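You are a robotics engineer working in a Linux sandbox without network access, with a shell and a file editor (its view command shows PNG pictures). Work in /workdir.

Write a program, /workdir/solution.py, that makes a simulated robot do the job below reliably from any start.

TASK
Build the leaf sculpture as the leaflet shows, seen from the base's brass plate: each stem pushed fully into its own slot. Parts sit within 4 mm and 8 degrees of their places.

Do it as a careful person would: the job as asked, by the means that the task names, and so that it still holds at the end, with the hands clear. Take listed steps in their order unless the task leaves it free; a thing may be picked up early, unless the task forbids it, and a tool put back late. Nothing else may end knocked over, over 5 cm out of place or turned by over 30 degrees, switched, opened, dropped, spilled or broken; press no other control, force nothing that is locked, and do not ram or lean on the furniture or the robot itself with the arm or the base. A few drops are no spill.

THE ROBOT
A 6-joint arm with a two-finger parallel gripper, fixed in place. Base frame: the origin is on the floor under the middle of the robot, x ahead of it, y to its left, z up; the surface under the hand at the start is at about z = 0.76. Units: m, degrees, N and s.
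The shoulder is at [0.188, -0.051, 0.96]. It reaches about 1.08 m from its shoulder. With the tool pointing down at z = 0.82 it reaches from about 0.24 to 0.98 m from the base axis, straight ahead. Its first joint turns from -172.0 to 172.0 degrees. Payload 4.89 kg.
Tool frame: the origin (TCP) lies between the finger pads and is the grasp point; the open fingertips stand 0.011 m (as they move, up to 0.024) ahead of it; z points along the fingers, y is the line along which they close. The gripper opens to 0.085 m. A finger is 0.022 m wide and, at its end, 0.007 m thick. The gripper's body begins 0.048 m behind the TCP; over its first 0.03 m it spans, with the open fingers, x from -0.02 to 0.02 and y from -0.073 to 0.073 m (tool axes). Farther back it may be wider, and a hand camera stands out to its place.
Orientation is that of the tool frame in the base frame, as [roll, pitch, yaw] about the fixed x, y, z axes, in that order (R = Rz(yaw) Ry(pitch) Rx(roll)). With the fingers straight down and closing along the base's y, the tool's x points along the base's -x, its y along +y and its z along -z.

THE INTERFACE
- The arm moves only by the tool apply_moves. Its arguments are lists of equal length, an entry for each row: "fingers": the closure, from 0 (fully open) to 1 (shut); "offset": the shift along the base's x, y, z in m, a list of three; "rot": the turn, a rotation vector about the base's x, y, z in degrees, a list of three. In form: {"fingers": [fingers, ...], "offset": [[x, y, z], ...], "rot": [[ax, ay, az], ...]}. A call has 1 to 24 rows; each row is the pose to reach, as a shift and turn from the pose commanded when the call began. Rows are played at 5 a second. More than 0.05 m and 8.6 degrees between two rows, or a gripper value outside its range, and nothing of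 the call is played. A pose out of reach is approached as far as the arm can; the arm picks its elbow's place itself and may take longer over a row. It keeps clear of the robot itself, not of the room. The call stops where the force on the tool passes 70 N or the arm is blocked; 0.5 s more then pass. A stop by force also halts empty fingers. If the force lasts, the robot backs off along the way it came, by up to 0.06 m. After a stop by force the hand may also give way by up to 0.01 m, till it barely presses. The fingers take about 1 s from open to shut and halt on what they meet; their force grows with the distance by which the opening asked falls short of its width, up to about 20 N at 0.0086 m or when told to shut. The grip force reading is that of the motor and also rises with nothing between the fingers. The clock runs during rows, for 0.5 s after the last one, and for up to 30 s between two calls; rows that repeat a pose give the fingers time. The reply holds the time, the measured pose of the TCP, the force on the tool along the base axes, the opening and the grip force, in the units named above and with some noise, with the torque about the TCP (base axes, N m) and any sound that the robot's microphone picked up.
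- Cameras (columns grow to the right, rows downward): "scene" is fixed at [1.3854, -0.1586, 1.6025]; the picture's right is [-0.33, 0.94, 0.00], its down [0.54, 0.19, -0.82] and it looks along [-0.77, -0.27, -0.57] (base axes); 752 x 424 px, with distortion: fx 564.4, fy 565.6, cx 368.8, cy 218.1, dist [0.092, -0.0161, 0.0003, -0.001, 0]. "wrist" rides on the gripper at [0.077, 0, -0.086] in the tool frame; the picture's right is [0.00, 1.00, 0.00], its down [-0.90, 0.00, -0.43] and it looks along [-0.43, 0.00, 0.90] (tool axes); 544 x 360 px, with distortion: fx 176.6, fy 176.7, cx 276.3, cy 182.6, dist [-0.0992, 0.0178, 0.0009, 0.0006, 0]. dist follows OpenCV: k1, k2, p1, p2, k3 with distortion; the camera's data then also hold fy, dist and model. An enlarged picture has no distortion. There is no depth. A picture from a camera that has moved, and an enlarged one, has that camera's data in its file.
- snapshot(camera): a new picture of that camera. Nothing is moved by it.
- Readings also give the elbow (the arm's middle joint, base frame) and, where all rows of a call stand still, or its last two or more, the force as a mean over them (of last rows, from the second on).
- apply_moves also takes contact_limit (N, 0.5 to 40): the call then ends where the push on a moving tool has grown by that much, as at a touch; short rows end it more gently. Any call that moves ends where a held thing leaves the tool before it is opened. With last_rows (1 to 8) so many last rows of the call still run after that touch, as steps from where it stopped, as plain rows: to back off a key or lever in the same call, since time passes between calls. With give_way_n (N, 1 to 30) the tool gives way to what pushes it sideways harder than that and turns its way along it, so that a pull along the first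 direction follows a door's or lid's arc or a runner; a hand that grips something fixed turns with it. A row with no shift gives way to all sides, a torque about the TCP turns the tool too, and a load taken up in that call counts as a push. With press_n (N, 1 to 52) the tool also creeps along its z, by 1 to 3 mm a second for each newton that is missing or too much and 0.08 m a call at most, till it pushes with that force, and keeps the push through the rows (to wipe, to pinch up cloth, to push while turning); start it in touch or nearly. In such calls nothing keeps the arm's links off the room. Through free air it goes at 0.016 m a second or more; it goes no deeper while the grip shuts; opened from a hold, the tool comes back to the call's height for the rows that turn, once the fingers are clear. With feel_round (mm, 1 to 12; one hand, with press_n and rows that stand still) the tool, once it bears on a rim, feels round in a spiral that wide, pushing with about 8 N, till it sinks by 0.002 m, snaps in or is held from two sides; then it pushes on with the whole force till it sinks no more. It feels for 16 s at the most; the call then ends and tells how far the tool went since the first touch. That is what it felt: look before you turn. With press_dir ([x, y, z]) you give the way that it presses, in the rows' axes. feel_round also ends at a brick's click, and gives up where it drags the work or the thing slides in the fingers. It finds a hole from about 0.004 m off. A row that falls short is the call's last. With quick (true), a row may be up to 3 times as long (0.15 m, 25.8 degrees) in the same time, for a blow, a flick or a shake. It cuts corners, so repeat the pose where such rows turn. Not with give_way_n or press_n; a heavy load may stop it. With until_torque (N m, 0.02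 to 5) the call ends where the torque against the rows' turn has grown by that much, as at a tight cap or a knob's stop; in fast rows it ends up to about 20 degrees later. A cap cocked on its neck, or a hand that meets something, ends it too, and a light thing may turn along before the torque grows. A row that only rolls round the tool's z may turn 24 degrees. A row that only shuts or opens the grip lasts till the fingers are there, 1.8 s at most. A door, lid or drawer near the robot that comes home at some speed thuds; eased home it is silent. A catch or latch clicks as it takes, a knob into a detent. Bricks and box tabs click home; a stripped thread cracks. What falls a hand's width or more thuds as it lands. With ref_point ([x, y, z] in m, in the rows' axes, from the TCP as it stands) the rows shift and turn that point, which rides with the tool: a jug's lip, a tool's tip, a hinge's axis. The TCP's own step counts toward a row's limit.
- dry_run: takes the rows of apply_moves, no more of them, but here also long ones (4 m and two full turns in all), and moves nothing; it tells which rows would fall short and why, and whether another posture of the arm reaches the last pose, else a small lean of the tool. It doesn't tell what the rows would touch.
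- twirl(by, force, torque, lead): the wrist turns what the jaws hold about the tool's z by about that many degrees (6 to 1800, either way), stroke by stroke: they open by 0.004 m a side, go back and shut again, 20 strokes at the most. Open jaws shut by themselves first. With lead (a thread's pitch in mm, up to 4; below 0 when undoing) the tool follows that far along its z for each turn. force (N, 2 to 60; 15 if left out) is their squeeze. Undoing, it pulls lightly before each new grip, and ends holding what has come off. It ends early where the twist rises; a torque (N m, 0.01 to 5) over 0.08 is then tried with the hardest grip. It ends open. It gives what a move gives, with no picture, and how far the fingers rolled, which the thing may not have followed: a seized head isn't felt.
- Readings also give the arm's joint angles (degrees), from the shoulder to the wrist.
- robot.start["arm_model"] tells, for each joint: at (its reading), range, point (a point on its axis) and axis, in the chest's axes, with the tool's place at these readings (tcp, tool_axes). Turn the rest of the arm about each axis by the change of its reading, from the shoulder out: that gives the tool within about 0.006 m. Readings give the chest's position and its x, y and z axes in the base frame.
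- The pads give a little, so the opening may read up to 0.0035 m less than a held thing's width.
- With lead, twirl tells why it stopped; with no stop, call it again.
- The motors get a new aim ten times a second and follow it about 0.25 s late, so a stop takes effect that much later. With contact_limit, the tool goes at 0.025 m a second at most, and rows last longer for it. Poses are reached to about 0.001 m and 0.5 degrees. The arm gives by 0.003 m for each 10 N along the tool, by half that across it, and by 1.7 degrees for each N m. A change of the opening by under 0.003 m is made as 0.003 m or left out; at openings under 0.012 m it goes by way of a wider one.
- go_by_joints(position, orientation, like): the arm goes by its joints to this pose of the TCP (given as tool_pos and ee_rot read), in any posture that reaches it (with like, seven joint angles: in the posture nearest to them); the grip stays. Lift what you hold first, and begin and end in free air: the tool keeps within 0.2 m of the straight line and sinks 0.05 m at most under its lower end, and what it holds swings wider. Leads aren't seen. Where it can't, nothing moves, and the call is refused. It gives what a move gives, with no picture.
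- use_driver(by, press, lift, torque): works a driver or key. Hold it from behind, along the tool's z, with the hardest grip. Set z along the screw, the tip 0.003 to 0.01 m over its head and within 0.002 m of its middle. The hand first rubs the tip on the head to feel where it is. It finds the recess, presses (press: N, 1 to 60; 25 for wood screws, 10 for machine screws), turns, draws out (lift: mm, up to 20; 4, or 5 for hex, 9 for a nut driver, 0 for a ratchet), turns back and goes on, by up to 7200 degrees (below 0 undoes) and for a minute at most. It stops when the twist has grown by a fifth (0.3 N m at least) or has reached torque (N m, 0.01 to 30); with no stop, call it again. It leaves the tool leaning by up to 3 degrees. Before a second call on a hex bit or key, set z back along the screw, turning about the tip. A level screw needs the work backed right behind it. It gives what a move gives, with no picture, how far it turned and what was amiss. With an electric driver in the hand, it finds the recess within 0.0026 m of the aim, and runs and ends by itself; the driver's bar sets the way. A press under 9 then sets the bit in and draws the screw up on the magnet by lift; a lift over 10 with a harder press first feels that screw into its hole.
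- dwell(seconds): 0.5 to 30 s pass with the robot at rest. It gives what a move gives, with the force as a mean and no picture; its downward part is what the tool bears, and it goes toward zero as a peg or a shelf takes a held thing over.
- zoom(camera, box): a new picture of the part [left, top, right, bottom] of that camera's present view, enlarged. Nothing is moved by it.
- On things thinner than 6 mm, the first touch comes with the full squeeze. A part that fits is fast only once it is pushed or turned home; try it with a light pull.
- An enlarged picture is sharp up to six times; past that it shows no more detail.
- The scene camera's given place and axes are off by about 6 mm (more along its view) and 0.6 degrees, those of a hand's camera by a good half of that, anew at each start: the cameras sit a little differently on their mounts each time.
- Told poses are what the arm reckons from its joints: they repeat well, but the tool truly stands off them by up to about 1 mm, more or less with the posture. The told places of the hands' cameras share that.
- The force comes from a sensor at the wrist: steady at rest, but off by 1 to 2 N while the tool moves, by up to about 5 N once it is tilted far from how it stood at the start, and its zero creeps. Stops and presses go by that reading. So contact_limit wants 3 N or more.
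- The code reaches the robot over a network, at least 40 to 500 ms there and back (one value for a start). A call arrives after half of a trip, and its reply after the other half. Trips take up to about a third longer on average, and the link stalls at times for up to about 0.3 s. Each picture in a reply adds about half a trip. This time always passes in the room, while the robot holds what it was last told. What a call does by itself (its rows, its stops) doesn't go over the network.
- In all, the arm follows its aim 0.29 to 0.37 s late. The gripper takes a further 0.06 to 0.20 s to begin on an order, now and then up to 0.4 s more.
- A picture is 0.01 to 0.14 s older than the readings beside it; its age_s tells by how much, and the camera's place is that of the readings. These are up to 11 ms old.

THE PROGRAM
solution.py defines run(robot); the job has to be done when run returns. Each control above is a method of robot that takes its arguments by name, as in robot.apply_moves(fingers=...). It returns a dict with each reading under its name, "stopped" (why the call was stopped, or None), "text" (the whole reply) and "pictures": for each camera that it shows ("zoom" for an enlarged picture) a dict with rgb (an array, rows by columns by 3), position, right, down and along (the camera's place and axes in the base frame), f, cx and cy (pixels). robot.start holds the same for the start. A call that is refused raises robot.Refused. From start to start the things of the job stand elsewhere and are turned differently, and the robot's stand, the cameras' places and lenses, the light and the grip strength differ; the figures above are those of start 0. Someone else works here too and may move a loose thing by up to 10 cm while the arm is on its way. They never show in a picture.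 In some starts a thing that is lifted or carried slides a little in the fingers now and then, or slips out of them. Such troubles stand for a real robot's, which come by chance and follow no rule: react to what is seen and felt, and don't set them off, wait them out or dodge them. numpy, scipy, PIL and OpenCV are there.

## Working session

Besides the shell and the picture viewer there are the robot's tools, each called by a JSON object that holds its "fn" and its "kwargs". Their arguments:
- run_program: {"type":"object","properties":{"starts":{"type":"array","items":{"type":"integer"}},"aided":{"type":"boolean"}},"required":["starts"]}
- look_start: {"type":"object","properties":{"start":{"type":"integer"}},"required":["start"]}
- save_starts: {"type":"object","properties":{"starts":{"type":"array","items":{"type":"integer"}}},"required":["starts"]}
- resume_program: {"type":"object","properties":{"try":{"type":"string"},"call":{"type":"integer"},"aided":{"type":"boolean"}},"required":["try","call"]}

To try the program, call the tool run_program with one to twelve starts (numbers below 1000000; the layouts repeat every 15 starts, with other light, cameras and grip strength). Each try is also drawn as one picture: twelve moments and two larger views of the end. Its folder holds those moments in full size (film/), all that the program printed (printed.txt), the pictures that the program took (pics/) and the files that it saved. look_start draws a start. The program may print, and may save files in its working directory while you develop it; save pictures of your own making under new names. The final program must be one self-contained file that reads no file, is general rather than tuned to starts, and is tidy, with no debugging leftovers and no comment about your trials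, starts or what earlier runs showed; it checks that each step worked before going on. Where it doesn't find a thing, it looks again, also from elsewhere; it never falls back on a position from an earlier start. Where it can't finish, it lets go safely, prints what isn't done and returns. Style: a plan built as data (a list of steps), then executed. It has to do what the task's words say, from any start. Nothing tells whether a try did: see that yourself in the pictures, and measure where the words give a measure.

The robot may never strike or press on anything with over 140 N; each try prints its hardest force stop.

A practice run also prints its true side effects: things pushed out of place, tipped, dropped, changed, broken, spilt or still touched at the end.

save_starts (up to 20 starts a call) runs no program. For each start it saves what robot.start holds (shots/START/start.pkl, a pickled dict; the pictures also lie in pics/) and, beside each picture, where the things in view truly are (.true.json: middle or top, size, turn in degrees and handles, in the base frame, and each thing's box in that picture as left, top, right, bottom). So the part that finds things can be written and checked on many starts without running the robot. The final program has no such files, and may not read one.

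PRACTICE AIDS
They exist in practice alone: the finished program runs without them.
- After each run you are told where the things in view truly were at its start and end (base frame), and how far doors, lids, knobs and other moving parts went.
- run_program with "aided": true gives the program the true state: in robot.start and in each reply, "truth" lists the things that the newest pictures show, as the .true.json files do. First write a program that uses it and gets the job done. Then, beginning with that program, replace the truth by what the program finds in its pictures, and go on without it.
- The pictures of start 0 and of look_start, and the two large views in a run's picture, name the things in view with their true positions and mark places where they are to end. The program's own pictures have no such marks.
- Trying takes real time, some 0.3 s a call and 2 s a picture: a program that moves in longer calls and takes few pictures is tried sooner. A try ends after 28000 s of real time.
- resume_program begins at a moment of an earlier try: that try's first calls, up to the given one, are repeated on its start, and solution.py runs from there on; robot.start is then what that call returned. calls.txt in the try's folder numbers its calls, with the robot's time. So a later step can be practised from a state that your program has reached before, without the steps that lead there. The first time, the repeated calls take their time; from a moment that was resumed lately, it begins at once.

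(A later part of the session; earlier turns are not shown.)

```bash
cd /workdir && cat src/j_plan.py src/k_table.py
```

```text
# ---------------------------------------------------------------------------
# Planning. A stem goes to its slot in one move if a grasp suits both places. Otherwise it is first
# laid down afresh or stood in a hole of the block, where it can be taken another way.
# ---------------------------------------------------------------------------

MARGINS = (0.004, 0.0022, 0.0008)
MOVE_COST = 2.0


@dataclass
class Place:
    """A stem's pose on the table, or in a board's frame."""
    at: np.ndarray
    board: Board = None

    @property
    def pose(self):
        return self.board.pose @ self.at if self.board else self.at


@dataclass
class Move:
    stem: Stem
    grasp: Grasp
    place: Place
    margin: float


def hole_places(board, hole):
    return [Place(pose(board.holes[hole] - TENON * UP, turn(UP, half)), board) for half in (0, 180)]


def lying(stem, middle, towards, roll):
    """The pose of a stem at rest on the table, on a face (roll 0 or 180) or on an edge."""
    low, far, high = (0.0065, stem.length - 0.002, 0.002) if roll % 180 == 0 else (0.009, stem.length - 0.033, 0.018)
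    z = unit(heading(towards) + UP * (high - low) / (far - 0.018))
    collar = np.array([*middle[:2], TABLE + low]) - heading(towards) * (stem.length / 2 - 0.018)
    return pose(collar - 0.018 * z, axes(z, heading(towards + 90)) @ turn(UP, roll))


class Planner:
    """Finds the next move for one stem, among the other things as they are."""

    def __init__(self, space, clutter, stem, avoid):
        """With points to avoid, the stem is only to be moved aside from them."""
        self.space, self.clutter, self.stem, self.avoid = space, clutter, stem, avoid
        self.base, self.block = space.boards
        self.slot = hole_places(self.base, stem.slot)

    def takes(self):
        grasps = (g for g in grasps_for(self.stem, self.stem.pose) if g.key[:3] not in self.stem.failed)
        return list(filter(None, (self.space.fitted(self.stem.pose, grasp) for grasp in grasps)))

    def puts(self, grasp, place):
        tool = place.pose @ grasp.tool
        if place.board:
            suited = grasp.key[0] in ("shank", "leaf") and grasp.manner not in self.stem.unsuited
            return suited and self.space.workable(tool, grasp)
        rise = max(self.space.sunk(tool, grasp.opening(self.space.margin)), 0)
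        return rise < 0.007 and self.space.workable(shifted(tool, rise * UP), grasp)

    def holes(self):
        """The free holes of the block, those nearer to the robot first."""
        places = [place for hole in range(len(self.block.holes)) for place in hole_places(self.block, hole)
                  if self.space.stem_clear(self.stem, place.pose)
                  and np.all(np.linalg.norm(self.avoid - place.pose[:3, 3], axis=1) > 0.12)]
        return sorted(places, key=lambda place: np.linalg.norm(place.pose[:3, 3] - self.space.kinematics.origin))

    def spots(self, rolls):
        """Free places to lie on the table, the roomier and nearer first."""
        space, stem, chart = self.space, self.stem, self.clutter.chart
        taken = space.all > 0
        taken[space.index(self.avoid)] = True
        room = cv2.distanceTransform((~taken).astype(np.uint8), cv2.DIST_L2, 3) * space.STEP
        edge = cv2.distanceTransform(np.pad(self.clutter.table, 1).astype(np.uint8), cv2.DIST_L2, 3) * chart.step
        middles = chart.places(np.argwhere(self.clutter.table[::5, ::5])[:, ::-1] * 5)
        detour = sum(np.linalg.norm(middles - at[:2, 3], axis=1) for at in (stem.pose, self.slot[0].pose))
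        ranked = []
        for towards in range(0, 360, 30):
            points = middles[:, None] + np.linspace(-0.5, 0.5, 9)[:, None] * stem.length * heading(towards)[:2]
            free = room[space.index(points)].min(1)
            inside = sample(edge, chart.cells(points) + 1)
            cost = detour - 8 * np.minimum(free, 0.06) - 3 * np.minimum(inside.min(1), 0.12)
            cost[(free < 0.03) | (inside.min(1) < 0.045) | (inside[:, 4] < 0.07)] = np.inf
            for _ in range(5):
                k = cost.argmin()
                if np.isfinite(cost[k]):
                    ranked.append((cost[k], towards, middles[k]))
                cost[np.linalg.norm(middles - middles[k], axis=1) < 0.09] = np.inf
        return [Place(lying(stem, middle, towards, roll))
                for _, towards, middle in sorted(ranked, key=lambda spot: spot[0]) for roll in rolls]

    def onward(self, places, goals, most):
        """Those of these places from which one move leads to one of the goals, with that move's cost."""
        suited = {}
        for place in places:
            side = is_upright(place.pose) or round(bearing(place.pose[2, :2]) / 90) % 4 + 2
            if side not in suited:
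                good = (g for g in grasps_for(self.stem, place.pose) if any(self.puts(g, goal) for goal in goals))
                suited[side] = list(itertools.islice(good, most))
            grasp = next((g for g in suited[side] if self.space.fitted(place.pose, g)), None)
            if grasp:
                yield place, grasp.cost

    def best(self, grasps, places):
        """The cheapest way into one of these places, which come with the cost of going on from them."""
        found = []
        for rank, (place, cost) in enumerate(places):
            grasp = next((g for g in grasps if self.puts(g, place)), None)
            if grasp:
                found.append((grasp.cost + cost + rank / 20, Move(self.stem, grasp, place, self.space.margin)))
            if len(found) == 6:
                break
        return min(found, key=lambda way: way[0], default=(np.inf, None))

    def next_move(self, grasps, may_seat):
        """The best first move with one of these grasps, and the cost of the whole way."""
        ways = [self.best(grasps, [(place, 0) for place in self.slot if may_seat])]
        if grasps and ways[0][0] > MOVE_COST + 1:
            level = abs(grasps[0].tool[0, 2]) < abs(grasps[0].tool[1, 2]) or is_upright(self.stem.pose)
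            spots = self.spots((0, 180) if level else (0, 180, 90, 270))
            spots = [place for place in spots if any(self.puts(g, place) for g in grasps[:25])]
            holes = list(self.onward(self.holes(), self.slot, 12))
            ways.append(self.best(grasps, ((p, c + MOVE_COST) for p, c in self.onward(spots, self.slot, 12))))
            ways.append(self.best(grasps, [(p, c + MOVE_COST + 0.5) for p, c in holes]))
            if not any(move for _, move in ways):
                further = self.onward(spots, [place for place, _ in holes[:6]], 12)
                ways.append(self.best(grasps, ((p, c + 2 * MOVE_COST + 2) for p, c in further)))
                ways.append(self.best(grasps, [(p, 20) for p in spots if len(self.avoid)]))
        return min(ways, key=lambda way: way[0])


def lies_on(upper, lower):
    """Whether lifting one stem would lift the other."""
    (a, ra, _), (b, rb, _) = stem_beads(upper.length), stem_beads(lower.length)
    gaps = apply(upper.pose, a)[:, None] - apply(lower.pose, b)
    over = np.linalg.norm(gaps[..., :2], axis=2) < ra[:, None] + rb - 0.0005
    return over.any() and not is_upright(upper.pose) and np.median(gaps[..., 2][over]) > 0.002


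def best_move(table, stem, held=None, may_seat=True, avoid=np.zeros((0, 3))):
    """The cost and the next move for a stem, with the widest margin that is worth its while."""
    best = np.inf, None
    for level, margin in enumerate(MARGINS):
        if best[0] > 1.5 * level + 0.5:
            planner = Planner(table.space(margin, stem), table.clutter, stem, avoid)
            may_seat = may_seat and planner.space.stem_clear(stem, planner.slot[0].pose)
            cost, move = planner.next_move([held] if held else planner.takes(), may_seat)
            best = min(best, (cost + 1.5 * level, move), key=lambda way: way[0])
    return best


def choose_move(table, wanted):
    """A move that brings one of the wanted stems nearer to its slot, if need be by clearing the way; or None."""
    loose = [stem for stem in table.known() if not stem.is_home()]
    free = [stem for stem in loose if not any(lies_on(other, stem) for other in loose if other is not stem)]
    ways = [(np.inf, None)]
    for stem in (stem for stem in wanted if stem in free):
        ways.append(best_move(table, stem))
        if ways[-1][0] < 3 * MOVE_COST:
            break
    move = min(ways, key=lambda way: way[0])[1]
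    if move:
        return move
    in_the_way = []
    for stem, other in itertools.product((stem for stem in wanted if stem in loose), free):
        avoid = np.vstack([stem.beads, seat(table.base, stem.slot)[:3, 3]])
        gap = cKDTree(avoid[:, :2]).query(other.beads[:, :2])[0].min()
        if other is not stem and gap < (0.1 if is_upright(other.pose) else 0.028):
            in_the_way.append((gap - lies_on(other, stem), other, avoid))
    for _, other, avoid in sorted(in_the_way, key=lambda entry: entry[0]):
        move = best_move(table, other, may_seat=False, avoid=avoid)[1]
        if move:
            return move
    return next(filter(None, (best_move(table, stem)[1] for stem in wanted if stem in loose and stem not in free)), None)


# ---------------------------------------------------------------------------
# What is known of the things on the table, and the looking that keeps it true
# ---------------------------------------------------------------------------

class Table:
    EYE_HEIGHT, SAFE_HEIGHT, STEREO_STEP = 1.16, 1.08, pose(0.04 * EY)

    def __init__(self, robot, arm):
        self.arm, self.eyes, self.clutter = arm, Eyes(robot, arm), None
        self.boards = self.base, self.block = sculpture_base(), packing_block()
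        self.stems = [Stem(size, colour, self.boards) for size in LENGTHS for colour in COLOURS]
        self.in_hand = None

    def known(self, *but):
        """The stems that lie or stand at known places."""
        return [stem for stem in self.stems if stem.pose is not None and stem not in (self.in_hand, *but)]

    def space(self, margin, *but):
        return Space(self.arm.kinematics, self.clutter, self.boards, self.known(*but), margin)

    def load(self):
        """Points of the held stem, in the tool's frame."""
        return apply(inverse(self.arm.pose), self.in_hand.beads) if self.in_hand else np.zeros((0, 3))

    def travel(self, goal, opening):
        """Take the hand, and what it holds, to this pose over all that is in the way."""
        arm = self.arm
        if not self.in_hand:
            arm.set_opening(opening)
        for margin in MARGINS:
            route = self.space(margin).route(arm, arm.pose, goal, round(max(opening, arm.opening), 3), self.load())
            if route:
                return self.carry(route)
        raise Blocked("there is no way for the hand")

    def carry(self, rows):
        """As Arm.follow, with the pose of a held stem kept up to date."""
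        before = self.arm.pose
        try:
            self.arm.follow(rows)
        finally:
            if self.in_hand:
                self.in_hand.pose = self.arm.pose @ inverse(before) @ self.in_hand.pose

    def ease(self, goal):
        self.carry(self.arm.rows_between(self.arm.pose, goal, 0.25))

    def cross(self, goal):
        """Go from one pose high over the table to another; tells whether there was a way."""
        rows = next(self.arm.ways(self.arm.pose, goal), None)
        if rows:
            self.carry(rows[1::2] + [goal])
        return bool(rows)

    def rise(self):
        """Take the hand up over all that stands on the table, and open it wide if it is empty."""
        arm, height = self.arm, self.SAFE_HEIGHT + 0.1 * bool(self.in_hand)
        if self.clutter:
            steps = self.space(MARGINS[-1]).climb(arm.pose, round(max(arm.opening, 0), 3), self.load())
            self.carry([step for step in steps if step[2, 3] < height] or steps[:1])
        top = arm.kinematics.nearby(shifted(arm.pose, max(height - arm.pose[2, 3], 0) * UP))
        if top is not None:
            self.carry(arm.rows_between(arm.pose, top, 0.5))
        if not self.in_hand:
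            arm.set_opening(arm.FULL_OPENING)

    def directions(self):
        """The level ways from the base to the block, and across that away from the robot."""
        along = unit((self.block.pose - self.base.pose)[:3, 3] * [1, 1, 0])
        across = np.cross(UP, along)
        return along, across * np.sign(across @ (self.block.pose[:3, 3] - self.arm.kinematics.origin))

    def tour(self, line):
        """Take the hand's camera along the front and then the back of a line of places; tells which at each."""
        away = self.directions()[1]
        self.rise()
        for side, offset, lean, row in ((-1, -0.17, 0.3, line), (1, 0.11, 0.0, line[::-1])):
            rotation = axes(-UP + lean * away, side * away)
            for place in row:
                eye = np.array([*(place + offset * away)[:2], self.EYE_HEIGHT + 0.1 * bool(self.in_hand)])
                tool = pose(eye - rotation @ self.eyes.mount[:3, 3], rotation)
                tool = self.arm.kinematics.nearby(tool, (0, 12, -12, 24, -24), self.STEREO_STEP)
                if tool is not None and self.cross(tool):
                    yield side < 0

    def spot_boards(self):
        """Find the boards roughly: with the scene camera, and failing that with the hand's from all round."""
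        arm, origin = self.arm, self.arm.kinematics.origin
        self.rise()
        first, chart, views = arm.pose, Chart(origin, 1.0, 0.0015), []
        for swing in (0, 25, 50, 75, 50, 25, 0, -25, -50, -75):
            if views:
                tool = arm.kinematics.nearby(arm.kinematics.swung(first, swing))
                if tool is not None:
                    self.cross(tool)
                views.append(self.eyes.wide(self.eyes.wrist))
            views[:1] = [self.eyes.wide(self.eyes.scene)]
            matches = [board.match(dark_spots(views, chart, board.top)) for board in self.boards]
            if all(count > 4.2 for count, _ in matches):
                self.base.pose, self.block.pose = (at for _, at in matches)
                return views[0]
        raise Blocked("the base or the packing block is nowhere to be seen")

    def survey(self):
        """Look over the whole work area and find everything afresh."""
        eyes, first = self.eyes, self.clutter is None
        whole = self.spot_boards() if first else None
        along, away = self.directions()
        ends = self.base.pose[:3, 3] - 0.13 * along, self.block.pose[:3, 3] + 0.2 * along
        views, pairs = [], []
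        for k, front in enumerate(self.tour(np.linspace(*ends, 5) + (not first) * 0.02 * (along + away))):
            views.append(eyes.wide(eyes.wrist))
            if front or k % 2 == 0:
                self.arm.go(self.arm.pose @ self.STEREO_STEP, pace=1.0)
                pairs.append((views[-1], eyes.wide(eyes.wrist)))
            if k == 0:
                close = eyes.close(eyes.scene, disc(self.block.pose[:3, 3] + 0.04 * away, 0.29), 0.0008, 6)
        if first:
            self.learn_cameras(views, [whole, close])
        else:
            self.refind_boards(views)
        views.append(close)
        area = np.vstack([self.base.corners(0.1 if first else 0.2), self.block.corners(0.27 if first else 0.33)])
        find_stems(self.stems, views, area)
        self.clutter = Clutter(views + [whole] * first, [DepthMap(*pair) for pair in pairs], self.boards,
                               self.known(), np.vstack([self.base.corners(0.28), self.block.corners(0.35)]))

    def learn_cameras(self, wrist_views, scene_views):
        """Learn the table's colour in each camera, the cameras' errors and the boards' true poses."""
        for views in (wrist_views, scene_views[1:]):
            pixels = np.vstack([view.rgb[view.clear > 0][::11] for view in views])
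            views[0].camera.table_colour = np.median(pixels, axis=0).astype(np.float32)
        for board in self.boards:
            count, board.pose = board.match(dark_spots(wrist_views, Chart(board.pose[:3, 3], 0.3, 0.001), board.top))
            if count < 4.2:
                raise Blocked("the base or the packing block is not where it seemed to be")
        calibrate(self.eyes.wrist, self.boards, wrist_views, 0.025, free=True)
        calibrate(self.eyes.scene, self.boards, scene_views, 0.06, free=False)

    def register(self, board, views, play=0.001):
        """Correct a board's pose, and with it the stems that stand in it; tells whether it is there."""
        standing = {stem: stem.hole_in(board) for stem in self.known() if stem.hole_in(board) is not None}
        board.filled, last, told = set(standing.values()), board.pose, [view.told for view in views]
        reaches = (0.004, 0.002, 0.0015, 0.001)
        if play > 0.001:
            board.pose, reaches = self.sought(board, views), (0.008, *reaches)
        there = register(board, views, reaches, play) > 0.3
        if not there:
            board.pose = last
            for view, view.told in zip(views, told):
                pass
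        for stem in standing:
            stem.pose = board.pose @ inverse(last) @ stem.pose
        return there

    def sought(self, board, views):
        if board is self.base:
            return board.trace(views)
        at = board.match(dark_spots(views, Chart(board.pose[:3, 3], 0.3, 0.001), board.top))[1]
        if at is None:
            return board.pose
        quarters = [slid(at, (0, 0, k * np.pi / 2)) for k in range(4)]
        return max(quarters, key=lambda quarter: quarter[:3, 0] @ board.pose[:3, 0])

    def refind_boards(self, views):
        for board in self.boards:
            if not self.register(board, views):
                self.register(board, views, play=0.01)

    def search(self, middle, wanted=()):
        """Look round a place from above; find the boards, the wanted stems and those nearby afresh."""
        middle, views = np.array([*middle[:2], TABLE]), []
        area, along = disc(middle, 0.22), self.directions()[0]
        for _ in self.tour([middle - 0.1 * along, middle + 0.1 * along]):
            views.append(self.eyes.close(self.eyes.wrist, area, 0.0009))
        views.append(self.eyes.close(self.eyes.scene, area, 0.0008))
        self.refind_boards(views)
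        near = [stem for stem in self.known(*wanted) if np.linalg.norm((stem.beads - middle)[:, :2], axis=1).min() < 0.07]
        if near or wanted:
            find_stems([*wanted, *near], views, area, self.known(*wanted, *near))

    def glance(self, points, detail=0.0005):
        """Both cameras' views of these points and what is close round them."""
        points = (np.asarray(points)[::3, None] + box(*[(-0.012, 0.012)] * 3)).reshape(-1, 3)
        return [self.eyes.close(camera, points, detail, 2) for camera in (self.eyes.wrist, self.eyes.scene)]

    def confirm(self, stem):
        """Refine the pose of a stem that the hand is near; tells whether it is there."""
        last = stem.pose
        there = stem.fit(self.glance(stem.beads), spread=(0.002, 0.002, 0.002, 0.03, 0.03, 0.2)) > SEEN
        stem.pose = stem.pose if there else last
        return there


def disc(middle, radius):
    """Points just over the table, round a place."""
    points = box(*[np.linspace(-radius, radius, 13)] * 2, (0,))
    return points[np.linalg.norm(points, axis=1) < 1.02 * radius] + [*middle[:2], TABLE + 0.01]
```

```bash
cd /workdir && cat src/l_work.py src/m_run.py hooks.py; cat ev.sh lg.sh
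```

```text
# ---------------------------------------------------------------------------
# Taking stems and putting them down
# ---------------------------------------------------------------------------

class Dropped(Blocked):
    """The stem has left the fingers."""


class Builder:
    TOUCH, RIM_PUSH, HOME_PUSH = 4.0, 5.0, 12.0
    # How far a held stem may be off, along and about its axes with y across the pads, and how it may have slid
    FIRM, LOOSE = (0.0012, 0.0006, 0.0012, 0.01, 0.025, 0.12), (0.004, 0.0006, 0.004, 0.01, 0.1, 0.2)
    SLIDES = sorted(itertools.product(np.arange(-3, 4) * 0.006, np.arange(-4, 5) * 7),
                    key=lambda slide: np.hypot(1000 * slide[0], slide[1]))

    def __init__(self, robot):
        self.arm = Arm(robot)
        self.table = Table(robot, self.arm)
        self.stems = {stem.name: stem for stem in self.table.stems}
        self.grasp, self.gripped, self.opening, self.due = None, None, None, []

    def survey(self):
        self.table.survey()

    def back_off(self):
        """Draw the open fingers away along their length."""
        self.arm.go(self.arm.pose @ pose(-STAND_OFF * UP))

    def take(self, move):
        """Grip and lift a stem; tells whether it lay as planned, so that this was tried."""
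        arm, table, stem, grasp = self.arm, self.table, move.stem, move.grasp
        planned, self.opening = stem.pose, grasp.opening(move.margin)
        table.travel(planned @ grasp.tool @ pose(-STAND_OFF * UP), self.opening)
        if not table.confirm(stem):
            table.search(stem.beads.mean(0), [stem])
            return False
        if stem.shift_from(planned) > 0.005:
            return False
        tool = stem.pose @ grasp.tool
        if grasp.grounded:
            near, far = shifted(tool, 0.003 * UP), shifted(tool, -0.0025 * UP)
        else:
            near, far = tool @ pose(-0.004 * UP), tool
        arm.go(near @ pose((0.004 - STAND_OFF) * UP))
        if arm.feel(near, far, self.TOUCH):
            if np.linalg.norm((arm.pose - tool)[:3, 3]) > 0.004:
                self.back_off()
                raise Blocked("the fingers met something on their way")
            arm.go(shifted(arm.pose, 0.0005 * UP))
        arm.grip(0.0)
        if abs(arm.opening - grasp.width) > 0.003:
            arm.grip(self.opening)
            self.back_off()
            raise Blocked("the fingers did not close on the stem")
        self.gripped = inverse(stem.pose) @ arm.pose
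        if grasp.key[0] in ("leaf", "collar", "edges"):
            self.gripped = pose(rotation=turn(UP, 45 - (bearing(self.gripped[:, 1]) + 45) % 90)) @ self.gripped
        table.in_hand, self.grasp = stem, replace(grasp, tool=self.gripped)
        table.ease(shifted(arm.pose, LIFT * UP))
        self.see_held(table.glance(stem.beads))
        return True

    def check_grip(self):
        if self.table.in_hand and self.arm.opening < 0.0015:
            raise Dropped("the stem slipped out of the fingers")

    def see_held(self, views):
        """Find how the stem sits in the fingers; tells whether the views show it."""
        self.check_grip()
        stem, tool = self.table.in_hand, self.arm.pose
        pinched = apply(self.gripped, (fingertip(0.006) - 0.005) * UP)[2]
        pivot = pose(pinched * UP, turn(UP, bearing(self.gripped[:, 1]) - 90))
        expected = stem.pose = tool @ inverse(self.gripped)
        best = max((stem.fit(views, self.FIRM, pivot), stem.pose), (SEEN, expected), key=lambda trial: trial[0])
        to_beat = best[0] + 0.08
        for along, angle in self.SLIDES:
            stem.pose = expected @ pivot @ pose(along * UP, turn(EY, angle)) @ inverse(pivot)
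            score = stem.fit(views, self.LOOSE, pivot)
            if score > max(to_beat, best[0]):
                best, self.gripped = (score, stem.pose), inverse(stem.pose) @ tool
            if best[0] > WELL_SEEN:
                break
        stem.pose = best[1]
        self.grasp = replace(self.grasp, tool=inverse(stem.pose) @ tool)
        return best[0] > SEEN

    def aim(self, place):
        """Look at the held stem and at its hole together."""
        table, stem = self.table, self.table.in_hand
        stem.pose = self.arm.pose @ inverse(self.grasp.tool)
        mouth = apply(place.pose, box((-0.05, 0, 0.05), (-0.02, 0, 0.02), (TENON,) * 3))
        views = table.glance(np.vstack([stem.beads, mouth]), 0.0004)
        self.check_grip()
        if not table.register(place.board, views):
            table.search(place.pose[:3, 3])
            raise Blocked("the hole is not where it was")
        if not self.see_held(views):
            raise Blocked("the stem can't be made out in the fingers")

    def insert(self, place):
        """Push the held stem fully into a hole."""
        arm, table, stem = self.arm, self.table, self.table.in_hand

        def over(height, aside=(0, 0)):
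            return place.pose @ pose([*aside, TENON + height]) @ self.grasp.tool

        def depth():
            return TENON - (inverse(place.pose) @ arm.pose @ inverse(self.grasp.tool))[2, 3]

        table.travel(over(0.025), self.grasp.width)
        self.aim(place)
        for aside in ((0, 0), (0, 0), (0, 0.0015), (0, -0.0015), (0.0015, 0), (-0.0015, 0)):
            if not table.space(MARGINS[-1]).hand_clear(over(-TENON), self.grasp.width):
                raise Blocked("held so, the stem can't be put into its hole")
            table.ease(over(0.006))
            self.aim(place)
            table.ease(over(0.004, aside))
            touched = arm.feel(over(0.003, aside), over(-0.003, aside), self.RIM_PUSH)
            self.check_grip()
            if not touched or depth() > 0.003:
                arm.feel(over(0.003 - TENON, aside), over(-0.006 - TENON, aside), self.HOME_PUSH)
                self.aim(place)
                if stem.shift_from(place.pose) < 0.006 and depth() > TENON - 0.0018:
                    return
            table.ease(shifted(arm.pose, (max(depth(), 0) + 0.008) * UP))
        raise Blocked("the stem would not go into its hole")

    def lay(self, place):
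        """Lower the held stem onto the table."""
        tool = place.pose @ self.grasp.tool
        tool = shifted(tool, max(self.table.space(MARGINS[-1]).sunk(tool, self.opening), 0) * UP)
        self.table.travel(shifted(tool, 0.025 * UP), self.grasp.width)
        self.arm.feel(shifted(tool, 0.004 * UP), shifted(tool, -0.002 * UP), self.TOUCH)
        self.check_grip()
        self.arm.go(shifted(self.arm.pose, 0.0007 * UP))

    def put(self, move):
        """Put the held stem in its place and let go of it."""
        table, stem = self.table, move.stem
        self.opening = self.grasp.opening(move.margin)
        (self.insert if move.place.board else self.lay)(move.place)
        self.arm.grip(self.opening)
        table.in_hand, stem.pose, stem.failed = None, move.place.pose, set()
        self.back_off()
        if not table.confirm(stem):
            table.search(stem.beads.mean(0), [stem])

    def put_somewhere(self, move):
        """Finish a move; where that fails, put the stem wherever it is best taken up again."""
        for attempt in range(4):
            try:
                return self.put(move)
            except Blocked as trouble:
                self.check_grip()
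                if not self.table.in_hand:
                    raise
                print(f"{move.stem.name} stem: {trouble}")
                again = attempt == 0 and move.place.board is self.table.base
                if move.place.board and not again:
                    move.stem.unsuited.add(move.grasp.manner)
                move = best_move(self.table, move.stem, self.grasp, again, move.place.pose[None, :3, 3])[1] or move
        raise Blocked("there is no place to put the stem")

    def carry_out(self, move):
        table, stem = self.table, move.stem
        try:
            if self.take(move):
                self.put_somewhere(move)
        except Blocked as trouble:
            print(f"{stem.name} stem: {trouble}")
            if table.in_hand and self.arm.opening > 0.0015:
                raise
            if not table.in_hand:
                stem.failed.add(move.grasp.key[:3])
            table.in_hand = None
            table.search(stem.beads.mean(0), [stem])

    def seat(self, names):
        """Seat these stems, and again any of the earlier ones that has come out."""
        table, fruitless = self.table, 0
        self.due += [self.stems[name] for name in names]
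        wanted = self.due
        for _ in range(30):
            wanted = [stem for stem in wanted + [s for s in self.due if s not in wanted] if not stem.is_home()]
            if not wanted:
                return
            move = choose_move(table, wanted)
            if move:
                wanted.sort(key=lambda stem: stem is not move.stem)
                self.carry_out(move)
            elif fruitless < 3:
                fruitless += 1
                for stem in table.stems:
                    stem.failed, stem.unsuited = set(), set()
                table.survey()
            else:
                break
        raise Blocked("no way was found to seat the rest")

    def inspect(self):
        """Look the sculpture over from both sides, and mend what is amiss."""
        table = self.table
        for _ in range(3):
            table.search(table.base.pose[:3, 3], table.stems)
            if all(stem.is_home() for stem in table.stems):
                return
            self.seat([])

    def let_go_safely(self):
        """Set down what is held where the hand is, and draw the hand clear."""
        if self.table.in_hand:
            low = shifted(self.arm.pose, (TABLE - self.table.in_hand.beads[:, 2].min()) * UP)
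            self.arm.feel(low, low, self.TOUCH)
            self.arm.grip(self.opening)
            self.table.in_hand = None
            self.back_off()
        self.table.rise()


# ---------------------------------------------------------------------------
# The plan
# ---------------------------------------------------------------------------

# The leaflet's design, from left to right as seen from the brass plate
SLOTS = ["short gold", "tall black", "medium green", "tall gold", "short black",
         "tall green", "medium gold", "short green", "medium black"]

PLAN = [
    (Builder.survey,),
    (Builder.seat, ["short gold", "short black", "short green"]),
    (Builder.seat, ["medium green", "medium gold", "medium black"]),
    (Builder.seat, ["tall black", "tall gold", "tall green"]),
    (Builder.inspect,),
]


def run(robot):
    builder = Builder(robot)
    for slot, name in enumerate(SLOTS):
        builder.stems[name].slot = slot
    for steps in (PLAN, [(Builder.let_go_safely,)]):
        try:
            for step, *arguments in steps:
                step(builder, *arguments)
        except (Blocked, robot.Refused) as trouble:
            print(f"Stopped: {trouble}")
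    undone = [name for name in SLOTS if not builder.stems[name].is_home()]
    print(f"Not in their slots: the {', '.join(undone)} stems." if undone else "The sculpture is built.")

# ---- dev hooks ----
import time as _time, pickle as _pickle, resource as _res, traceback as _tb
_T={}; _R={}; _log=open('log.txt','w',buffering=1); _n=[0]
def L(*a): print('%4d %6.1f'%(_R.get('calls',0),_R.get('clock',0)),*a,file=_log)
def _r(v,k=1e3,d=1): return np.round(np.asarray(v,float)*k,d).tolist()
class _Robot:
    def __init__(s,r):
        s.r=r; s.start=r.start; s.Refused=r.Refused; s.keep(r.start); _R['calls']=0
    def keep(s,x):
        _R['calls']=_R.get('calls',0)+1
        if 'clock' in x: _R['clock']=x['clock']
        for t in x.get('truth') or []:
            o=_T.get(t['name']); h=_R.get('table') and _R['table'].in_hand; h=h and h.name+' leaf stem'
            if o and 'centre' in t and t['name']!='mug' and not (h==t['name'] or o.get('held')) and (np.linalg.norm(np.subtract(o['centre'],t['centre']))>.003 or abs((o.get('yaw',0)-t.get('yaw',0)+180)%360-180)>6): L('   SHIFTED',t['name'],_r(np.subtract(t['centre'],o['centre']),1e3,0),'yaw',o.get('yaw'),t.get('yaw'),'since',o['call'])
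            _T[t['name']]=dict(t,call=_R['calls'],held=h==t['name'])
        return x
    def zoom(s,**k): return s.keep(s.r.zoom(**k))
    def apply_moves(s,**k):
        x=s.keep(s.r.apply_moves(**k))
        if x['stopped']: L('   stop',x['stopped'][:75],'F',x['ft_force'],'w',x['grip_width'])
        for l in x['text'].split('\n'):
            if 'reach' in l or 'sound' in l or 'thud' in l or 'click' in l: L('   ',l[:150])
        return x
def _err(s):
    t=_T.get(s.name+' leaf stem')
    if s.pose is None: return 'NONE'
    if not t: return ''
    return 'err%s tilt %.0f/%s%s'%(_r(apply(s.pose,UP*s.length/2)-t['centre']),np.degrees(np.arccos(s.pose[2,2])),t['tilt'],' OLD' if t['call']<_R['calls']-6 else '')
def _berr(b):
    t=next((t for n,t in _T.items() if abs(t['size'][0]-b.size[0])<.002 and abs(t['size'][1]-b.size[1])<.002),None)
    return '' if not t else 'err%s yaw %.1f/%s'%(_r(b.pose[:2,3]-t['centre'][:2]),bearing(b.pose[:3,0]),t['yaw'])
def _pic(tag,views,things):
    ims=[]
    for v in views:
        im=v.rgb.copy(); im[v.clear==0]//=2
        for th in things:
            for p in v.project(apply(th.pose,th.outline(v)[0]))[0]: cv2.circle(im,tuple(np.round(np.clip(p,-1e4,1e4)*16).astype(int).tolist()),14,(255,0,255),-1,cv2.LINE_AA,4)
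        ims.append(im)
    H=max(i.shape[0] for i in ims)
    cv2.imwrite('d%04d_%s.jpg'%(_R['calls'],tag),np.hstack([np.pad(i,((0,H-i.shape[0]),(0,4),(0,0))) for i in ims])[:,:,::-1])
def _wrap(owner,name,after=None,before=None):
    f=owner[name] if isinstance(owner,dict) else getattr(owner,name)
    def g(*a,**k):
        c=before(*a,**k) if before else None; t=_time.process_time(); x=f(*a,**k); _R['dt']=_time.process_time()-t
        if after: after(x,c,*a,**k)
        return x
    if isinstance(owner,dict): owner[name]=g
    else: setattr(owner,name,g)
def _all(t):
    L('base',_berr(t.base),'block',_berr(t.block),'cpu %.0f'%_R['dt'],'rss',_res.getrusage(0).ru_maxrss//1024)
    for s in t.stems: L('     ',s.name,'q%.2f'%getattr(s,'quality',0),_err(s),'HOME'*int(s.is_home()))
def _state(t,tag):
    d=dict(K=t.arm.kinematics,clutter=t.clutter,boards=t.boards,stems=t.stems,reading={k:v for k,v in t.arm.reading.items() if k!='pictures'},cams=[(c.error,c.table_colour) for c in (t.eyes.wrist,t.eyes.scene)])
    d['clutter']=dict(t.clutter.__dict__,chart=t.clutter.chart.__dict__); d['K']=d['K'].__dict__; d['boards']=[b.pose for b in t.boards]; d['stems']=[(s.name,s.pose,s.failed) for s in t.stems]
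    _pickle.dump(d,open('s%04d_%s.pkl'%(_R['calls'],tag),'wb'))
_wrap(Table,'survey',lambda x,c,t:(_all(t),_state(t,'survey')),lambda t:L('SURVEY'))
_wrap(Table,'search',lambda x,c,t,*a:_all(t),lambda t,m,*a:L('SEARCH',_r(m,1,3)))
_wrap(Board,'match',lambda x,c,b,*a:L('   match %.1f'%x[0]))
def _mv(m,c,t,w):
    if not m: L('NO MOVE',[s.name for s in w]); _state(t,'nomove'); return
    L('MOVE',m.stem.name,m.grasp.key,'G'*int(m.grasp.grounded),'m',m.margin,'->','lay' if not m.place.board else 'SLOT' if m.place.board is t.base else 'hole',_r(m.place.pose[:3,3],1,3),'cpu %.1f'%_R['dt'])
_wrap(globals(),'choose_move',_mv)
def _fq(x,c,s,views,*a,**k): _R.setdefault('q',[]).append(x); _R['views']=views
_wrap(Stem,'fit',_fq)
def _ff(tag,x,s,before):
    d=inverse(before)@s.pose; q=_R['q']; views=_R['views']
    L('   fit',s.name,tag,x,'q%.2f/%.2f n%d'%(q[0],max(q),len(q)),'views',_r([s.support([v]) for v in views],1,2),'foot',_r(d[:3,3]),'rot',_r(Rotation.from_matrix(d[:3,:3]).as_rotvec(degrees=True),1),_err(s))
    _pic(tag,views,[s]+[b for b in s.boards if tag=='held'])
    if KEEP: _pickle.dump(dict(views=[dict(v.__dict__,shades=None,rgb=cv2.imencode('.jpg',v.rgb,[1,97])[1],clear=cv2.imencode('.png',v.clear)[1],framed=cv2.imencode('.png',v.framed)[1],camera=(v.camera.name,v.camera.error,v.camera.table_colour)) for v in views],before=before,after=s.pose,name=s.name,boards=[b.pose for b in s.boards],truth=_T.get(s.name+' leaf stem')),open('f%04d_%s.pkl'%(_R['calls'],tag),'wb'))
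KEEP=True
_wrap(Builder,'see_held',lambda x,c,b,v:_ff('held',x,b.table.in_hand,c),lambda b,v:(_R.update(q=[]),b.arm.pose@inverse(b.gripped))[1])
_wrap(Table,'confirm',lambda x,c,t,s:_ff('rest',x,s,c),lambda t,s:(_R.update(q=[],table=t),s.pose)[1])
_wrap(globals(),'register',lambda x,c,b,views,*a:L('   reg %.2f'%x,'moved',_r((b.pose-c[0])[:2,3]),'views',[_r((v.told-t)[:3,3]) for v,t in zip(views[:2],c[1])],_berr(b)),lambda b,views,*a:(b.pose,[v.told for v in views]))
_wrap(Arm,'feel',lambda x,c,a,near,far,lim:L('   feel',x,'short of far',_r((a.pose-far)[:3,3]),'low z',_r(apply(a.pose,hand_points(round(max(a.opening,0),3))[0])[:,2].min()-TABLE),'F',a.reading['ft_force']))
_wrap(Arm,'grip',lambda x,c,a,o:L('   grip',o,'->',a.opening,a.reading['grip_force']))
_print=print
def print(*a,**k):
    if 'file' in k: return _print(*a,**k)
    L('PRINT',*a)
    if a[0].startswith(('Stopped','Not in','The sc')): _print(*a,**k)
PLAN[:]=[(getattr(Builder,p[0].__name__),*p[1:]) for p in PLAN]
_run=run
def run(robot):
    try: _run(_Robot(robot))
    except BaseException:
        L(_tb.format_exc()); raise
    finally: L('END cpu %.0f'%_time.process_time(),'rss',_res.getrusage(0).ru_maxrss//1024)
#!/bin/bash
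# key events of a run log
grep -v "SHIFTED mug" runs/$1/log.txt | grep -E "MOVE|PRINT|SEARCH|SURVEY|SHIFTED|NONE|False q|reach|sound|thud|END|Trace|Error" | sed -E "s/ +/ /g; s/, /,/g; s/'//g; s/ cpu.*//" | cut -c1-${2:-120} | head -${3:-60}
#!/bin/bash
# log lines between two calls
awk -v a=$2 -v b=$3 '$1>=a && $1<=b' runs/$1/log.txt | grep -v "SHIFTED mug" | sed -E "s/ +/ /g; s/, /,/g; s/'//g; s/stopped in row.*F /F/" | cut -c1-${4:-170} | head -${5:-60}
```

```bash
cd /workdir && ls runs | tail -8; tail -22 runs/021_start69/log.txt | cut -c1-220; echo; cat t_plan2.py; cat dev.py | head -80
```

```text
020_start12
020_start3
020_start4
021_start60
021_start61
021_start69
021_start73
022_start4
 397  595.3    fit medium gold held True q0.76/0.76 n2 views [0.77, 0.65] foot [0.1, -0.4, 0.3] rot [-0.2, -0.1, 1.4] err[0.4, -0.1, -0.1] tilt 0/0
 401  598.3    reg 0.87 moved [0.2, 0.2] views [[-0.2, 0.4, -0.2], [0.1, -0.4, 0.1]] err[-0.2, 0.8] yaw -162.6/-163.0
 401  598.3    fit medium gold held True q0.67/0.68 n2 views [0.72, 0.56] foot [-0.0, -0.0, -0.6] rot [-0.0, -0.0, 0.8] err[0.1, 0.3, 0.0] tilt 1/1
 403  603.3    stop stopped in row 7: the force on the tool changed by as much as was asked; th F [-0.8, -1.0, 0.7] w 0.0059
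 403  603.3    feel True short of far [0.0, 0.4, 3.0] low z 88.5 F [-0.8, -1.0, 0.7]
 408  605.9    reg 0.86 moved [-0.0, -0.1] views [[-0.1, 0.5, -0.2], [0.1, -0.5, 0.2]] err[-0.3, 0.7] yaw -162.6/-163.0
 408  605.9    fit medium gold held True q0.71/0.71 n2 views [0.77, 0.6] foot [-0.4, -0.2, -0.5] rot [-0.2, 0.1, 1.8] err[-0.1, -0.4, -0.4] tilt 0/0
 410  611.1    feel False short of far [0.2, -0.4, 0.5] low z 85.9 F [-0.7, -1.0, 0.5]
 411  614.1    stop stopped in row 12: the force on the tool changed by as much as was asked; t F [0.0, -0.2, 1.6] w 0.0059
 411  614.1    feel True short of far [-0.1, -0.3, 5.9] low z 72.3 F [0.0, -0.2, 1.6]
 414  614.1    reg 0.78 moved [0.1, 0.1] views [[-0.1, 0.4, -0.3], [0.1, -0.5, 0.1]] err[-0.1, 0.8] yaw -162.6/-163.0
 414  614.1    fit medium gold held True q0.62/0.62 n2 views [0.61, 0.5] foot [-0.7, -0.8, -0.9] rot [-0.8, 0.3, 2.9] err[-0.1, -0.2, -0.4] tilt 0/0
 415  616.9    grip 0.018 -> 0.018 0.3
 416  618.6     out of reach, approached as far as the arm can: row 4 (row 4: the arm would meet the robot's body; short by 0.01 m and 0.0 degrees)
 416  618.6 PRINT medium gold stem: the arm can't reach there
 416  618.6 SEARCH [0.092, -0.536, 0.864]
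 417  619.9     out of reach, approached as far as the arm can: row 2 (row 2: the arm would meet the robot's body; short by 0.016 m and 0.0 degrees)
 417  619.9 PRINT Stopped: the arm can't reach there
 418  621.3     out of reach, approached as far as the arm can: row 2 (row 2: the arm would meet the robot's body; short by 0.022 m and 0.0 degrees)
 418  621.3 PRINT Stopped: the arm can't reach there
 418  621.3 PRINT Not in their slots: the tall black, tall gold, tall green stems.
 418  621.3 END cpu 92 rss 551

exec(open('t_plan.py').read().split("if __name__")[0])
def table_of(i):
    K,c,B,st=world(i); t=Table.__new__(Table); t.arm=Arm.__new__(Arm); t.arm.kinematics=K; t.clutter=c; t.boards=t.base,t.block=B; t.in_hand=None
    t.stems=[Stem(s.size,s.colour,B,s.pose) for s in st]
    for s in t.stems: s.slot=SLOTS.index(s.name)
    return t
if __name__=='__main__':
  for i in map(int,sys.argv[1:]):
    t=table_of(i); t0=time.time(); out=[]; here=t.arm.kinematics.nearby(pose([.4,-.5,1.08],axes(-UP,EY))); n=0
    def go(goal,o,load=np.zeros((0,3))):
        global here
        for k,m in enumerate(MARGINS):
            r=t.space(m).route(t.arm,here,goal,o,load)
            if r: break
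        if r: assert all(is_near(p,q,.05,8.6) for p,q in zip([here]+r,r)),'step'
        here=goal
        if not r: out.append('**NOROUTE**')
        elif k: out.append('r%d'%k)
    for _,names in PLAN[1:4]:
        w=[s for s in t.stems if s.name in names]
        for it in range(12):
            w=[s for s in w if not s.is_home()]
            if not w: break
            mv=choose_move(t,w)
            if mv is None:
                out.append(f'**STUCK {[s.name for s in w]}**')
                for s in w: s.pose=seat(t.base,s.slot)
                break
            s=mv.stem; w.sort(key=lambda x:x is not s); g=mv.grasp.key; n+=1
            kind='lay' if mv.place.board is None else 'SLOT' if mv.place.board is t.base else 'hole'
            out.append(f"{s.size[0]}{s.colour[:2]}:{kind}:{g[0][:2]}{g[3]}{'f' if g[4]<0 else ''}m{MARGINS.index(mv.margin)}")
            o=mv.grasp.opening(mv.margin); T=s.pose@mv.grasp.tool; go(T@pose(-STAND_OFF*UP),o); t.in_hand=s; here=shifted(T,LIFT*UP)
            T=mv.place.pose@mv.grasp.tool; go(shifted(T,(.041 if mv.place.board else .028)*UP),mv.grasp.width,apply(inverse(mv.grasp.tool),stem_beads(s.length)[0])); t.in_hand=None; here=T@pose(-STAND_OFF*UP)
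            s.pose=mv.place.pose
        out.append('|')
    print(i,n,' '.join(out),'%.0fs'%(time.time()-t0),flush=True)
import glob,pickle,time,sys,os
exec(''.join(open(f).read() for f in sorted(glob.glob('/workdir/src/[a-y]*.py'))))
def load(i):
    f=glob.glob(f'/workdir/runs/01[34]_start{i+15}/data.pkl')[0]
    d=pickle.load(open(f,'rb')); st=d['start']
    d['cams']={k:Camera(k,st['pictures'][k]) for k in('scene','wrist')}
    d['T']={t['name']:t for t in st['truth']}
    d['views']=[]
    for s in d['shots']:
        v=View(d['cams'][s['cam']],s['pics']); v.tag=s['tag']; v.tool=s['tool']; v.opening=s['opening']; d['views'].append(v)
    return d
def save(name,rgb): cv2.imwrite('/workdir/v/'+name+'.png',np.ascontiguousarray(rgb[:,:,::-1]))
def montage(ims,cols,w=None):
    if w: ims=[cv2.resize(i,None,fx=w/i.shape[1],fy=w/i.shape[1],interpolation=cv2.INTER_AREA) for i in ims]
    ims=[np.dstack([i]*3) if i.ndim==2 else i for i in ims]
    H=max(i.shape[0] for i in ims);W=max(i.shape[1] for i in ims)
    M=np.zeros((-(-len(ims)//cols)*H,cols*W,3),np.uint8)
    for k,i in enumerate(ims): M[k//cols*H:k//cols*H+i.shape[0],k%cols*W:k%cols*W+i.shape[1]]=i
    return M
def loadc(i):
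    d=load(i); c=pickle.load(open(f'/workdir/v/cal{i}.pkl','rb'))
    for k in('wrist','scene'): d['cams'][k].error=c[k]
    d['base'],d['block']=sculpture_base(),packing_block(); d['base'].pose=c['base']; d['block'].pose=c['block']
    for v in d['views']:
        if v.camera.name=='wrist':
            P=finger_parts(v.opening)[:3]; v.clear=v.clear&1-v.cover([apply(v.tool,p*[1,s,1]) for p in P for s in(1,-1)],.002); v.framed=v.clear
    d['S']=[v for v in d['views'] if v.tag=='survey']
    for c in d['cams'].values(): c.table_colour=np.median(np.vstack([v.rgb[v.clear>0][::11] for v in d['S'] if v.camera is c]),0).astype(np.float32)
    return d
def draw(im,view,thing,col=(255,0,255),sc=1):
    for p in view.project(apply(thing.pose,thing.outline(view)[0]))[0]:
        cv2.circle(im,tuple(np.round(np.clip(p*sc+(sc-1)/2,-1e4,1e4)*16).astype(int)),10,col,-1,cv2.LINE_AA,4)
def truth_poses(t):
    L=t['size'][2]; out=[]; c=np.array(t['centre'])
    w=max(t['foot_top_z'][1]-t['foot_top_z'][0],0)
    for az in range(0,360,10):
        z=heading(az)*np.sin(np.radians(t['tilt']))+UP*np.cos(np.radians(t['tilt']))
        for r in range(0,180,15):
            R=axes(z,heading(az+90))@turn(UP,r); out.append(pose(c-z*L/2,R))
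        if t['tilt']<1: break
    return out
def load2(n,find=True):
    f=glob.glob(f'/workdir/runs/*_start{n}/data.pkl')[0]; cache=f'/workdir/v/w{n}.pkl'
    d=pickle.load(open(f,'rb')); st=d['start']; d['T']={t['name']:t for t in st['truth']}
    C=d['cams']={k:Camera(k,st['pictures'][k]) for k in('scene','wrist')}
    def mk(x):
        v=View.__new__(View); v.__dict__.update(x); v.camera=C[x['camera']]; v.framed=v.clear; return v
    V=d['views']=[mk(x) for x in d['views']]; d['pairs']=[(V[k],mk(x)) for k,x in d['pairs']]
    W=[v for v in V if v.camera.name=='wrist']; S=[v for v in V if v.camera.name=='scene']; d['S']=W+S[1:]
    for c in C.values(): c.table_colour=np.median(np.vstack([v.rgb[v.clear>0][::11] for v in d['S'] if v.camera is c]),0).astype(np.float32)
    B=d['B']=base,block=sculpture_base(),packing_block(); d['base'],d['block']=B
    d['stems']=[Stem(a,c,B) for a in LENGTHS for c in COLOURS]
    if os.path.exists(cache):
        base.pose,block.pose,C['wrist'].error,C['scene'].error,P=pickle.load(open(cache,'rb'))
        for s,p in zip(d['stems'],P): s.pose=p
        return d
    for b,r in zip(B,d['rough']): m,b.pose=b.match(dark_spots(W,Chart(r[:3,3],0.3,0.001),b.top))
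    calibrate(C['wrist'],B,W,.025,True); calibrate(C['scene'],B,S,.06,False)
    T=d['T']['sculpture base']; print(n,'base err',np.round((base.pose[:2,3]-T['centre'][:2])*1e3,1),end=' ')
    find_stems(d['stems'],d['S'],np.vstack([base.corners(.1),block.corners(.27)]))
    for s in d['stems']:
        t=d['T'].get(f'{s.size} {s.colour} leaf stem')
        print('MISSING' if s.pose is None else '%.2f/%.0f'%(s.quality,1e3*np.linalg.norm(apply(s.pose,UP*s.length/2)-t['centre']) if t else -1),end=' ')
    print()
    pickle.dump((base.pose,block.pose,C['wrist'].error,C['scene'].error,[s.pose for s in d['stems']]),open(cache,'wb'))
    return d
def hcol(h):
    im=cv2.applyColorMap((np.sqrt(h.clip(0,.4)/.4)*255).astype(np.uint8),cv2.COLORMAP_TURBO)[:,:,::-1].copy(); im[h<.004]=0; im[h<-.01]=(90,0,90); im[h<-5]=70; return im
```

```bash
cd /workdir && ls runs/021_start69 | grep -v "^[df]0" ; tail -4 runs/021_start69/calls.txt | cut -c1-400; tail -5 runs/021_start69/printed.txt; cat t_plan.py | head -40; cat t_stuck.py
```

```text
calls.txt
film
film.png
log.txt
pics
printed.txt
s0094_survey.pkl
solution.py
415 616.9 s apply_moves
416 618.6 s apply_moves
417 619.9 s apply_moves
418 621.3 s apply_moves
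Stopped: the arm can't reach there
Stopped: the arm can't reach there
Not in their slots: the tall black, tall gold, tall green stems.
exec(open('dev.py').read())
ORDER=[('short gold',0),('short black',4),('short green',7),('medium green',2),('medium gold',6),('medium black',8),('tall black',1),('tall gold',3),('tall green',5)]
def world(i):
    f=f'v/c{i}.pkl'
    if os.path.exists(f):
        w=pickle.load(open(f,'rb')); w[0].barred=[]; return w
    if i>=15:
        d=load2(i); B=d['B']; st=[s for s in d['stems'] if s.pose is not None]
        c=Clutter(d['views'],[DepthMap(*p) for p in d['pairs']],B,st,np.vstack([d['base'].corners(.28),d['block'].corners(.35)]))
    else:
        d=loadc(i); B=(d['base'],d['block']); st=[Stem(*n.split()[:2],B,p) for n,p in pickle.load(open(f'v/found{i}.pkl','rb')).items() if p is not None]
        c=Clutter.__new__(Clutter); c.chart=Chart(np.vstack([B[0].corners(.28),B[1].corners(.35)]),0,.004)
        P=c.chart.places(np.indices(c.chart.size[::-1]).transpose(1,2,0)[...,::-1]); away=EX if i==3 else -EY
        c.table=(P-B[1].pose[:2,3])@away[:2]>-.15; c.heights=np.zeros(c.table.shape,np.float32)
        for v in d['views']: shades(v,B)
        im=[]
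        for view in d['S']:
            known = view.cover([apply(s.pose, part) for s in st for part in stem_parts(s.length)], 0.003); bare = cv2.medianBlur(view.shades["bare"], 5)
            im.append(np.dstack([bare, 255 - bare]) * (view.clear & (1 - known))[..., None])
        hs=np.arange(1.5,10,dtype=np.float32)*.004; fr,sg=np.moveaxis(list(layers(d['S'],im,B,c.chart,TABLE+hs)),3,0)
        so=ndimage.binary_opening((fr<130+sg//6)&(sg>400),np.ones((1,3,3))); so&=np.cumsum(~so,0)<=1; c.heights=(so*(hs+.002)[:,None,None]).max(0)*c.table
    w=(Kinematics(d['start']),c,B,st); pickle.dump(w,open(f,'wb')); return w
if __name__=='__main__':
  for i in map(int,sys.argv[1:]):
    K,c,B,st=world(i); N={s.name[:-5]:s for s in st}; slot={N[n]:k for n,k in ORDER if n in N}; t0=time.time(); out=[]
    def plan(s,avoid=None,without=()):
        best=(np.inf,None)
        for k,m in enumerate(MARGINS):
            if best[0]<k*1.5+.5: break
            cost,mv=Planner(Space(K,c,B,[o for o in st if o is not s and o not in without],m),c,s,slot[s],()).next_move(avoid)
            if cost+1.5*k<best[0]: best=(cost+1.5*k,mv)
        return best
    for s,k in slot.items():
        for it in range(5):
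            t=s
            for _ in range(3): t=next((o for o in st if o is not t and lies_on(o,t)),t)
            cost,mv=plan(t,None if t is s else apply(s.pose,stem_beads(s.length)[0]))
            if mv is None: out.append(f'**STUCK {t.name}**'); s.pose=seat(B[0],k); break
            kind='lay' if mv.place.board is None else 'SLOT' if mv.place.board is B[0] else 'hole'
            g=mv.grasp.key; out.append(f"{'' if t is s else '('+t.name[:-5]+')'}{kind}:{g[0][:2]}{g[3]}{'f' if g[4]<0 else ''}m{MARGINS.index(mv.margin)}/{cost:.1f}")
exec(open('t_plan.py').read().split("if __name__")[0])
cases=[(0,'tall gold'),(1,'short black'),(2,'medium green'),(4,'medium black'),(5,'short black'),(6,'short green'),(7,'short green'),(7,'medium green'),(9,'short green'),(10,'medium black'),(11,'short gold'),(11,'short green'),(12,'short gold'),(12,'short black'),(12,'tall gold'),(13,'short green'),(14,'short black'),(45,'tall gold'),(49,'medium black'),(50,'short green')]
ims=[]
for i,name in cases:
    K,c,B,st=world(i); N={s.name[:-5]:s for s in st}; s=N[name]
    mid=apply(s.pose,UP*s.length/2); ch=Chart(mid,0.125,0.0008)
    P=ch.places(np.indices(ch.size[::-1]).transpose(1,2,0)[...,::-1]); ix=np.clip(c.chart.cells(P)+.5,0,np.array(c.chart.size)-1).astype(int)
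    im=np.full((*ch.size[::-1],3),235,np.uint8); im[~c.table[ix[...,1],ix[...,0]]]=190; h=c.heights[ix[...,1],ix[...,0]]; im[h>0]=hcol(h)[h>0]
    for b in B: cv2.fillConvexPoly(im,cv2.convexHull(ch.cells(b.corners()).astype(np.int32)),(200,170,130))
    for o in sorted(st,key=lambda o:apply(o.pose,UP*o.length/2)[2]):
        for p in stem_parts(o.length):
            hull=cv2.convexHull((ch.cells(apply(o.pose,p))*16).astype(np.int32))
            cv2.fillConvexPoly(im,hull,dict(gold=(200,160,0),green=(0,130,60),black=(30,30,30))[o.colour],cv2.LINE_AA,4)
            if o is s: cv2.polylines(im,[hull],True,(255,0,0),1,cv2.LINE_AA,4)
    im=np.ascontiguousarray(im[::-1])
    res=[]
    for others,cl in (([o for o in st if o is not s],c),):
        sp=Space(K,cl,B,others,.0008); tk=Planner(sp,c,s,0,()).takes(s.pose); res.append(len(tk)); print(i,name,[g.key for g in tk[:2]],len(tk))
    cv2.putText(im,f'{i} {name} {res} r{np.linalg.norm(mid[:2]-K.origin[:2]):.2f}',(2,14),0,.45,(0,0,255),1,cv2.LINE_AA)
    cv2.putText(im,'z %.0f %.0f roll %.0f'%(1e3*(s.pose[2,3]-TABLE),1e3*(apply(s.pose,UP*s.length)[2]-TABLE),bearing(s.pose[2,:2])),(2,30),0,.45,(0,0,255),1,cv2.LINE_AA)
    im[-1]=0; im[:,-1]=0; ims.append(im)
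save('a',montage(ims,5))
```

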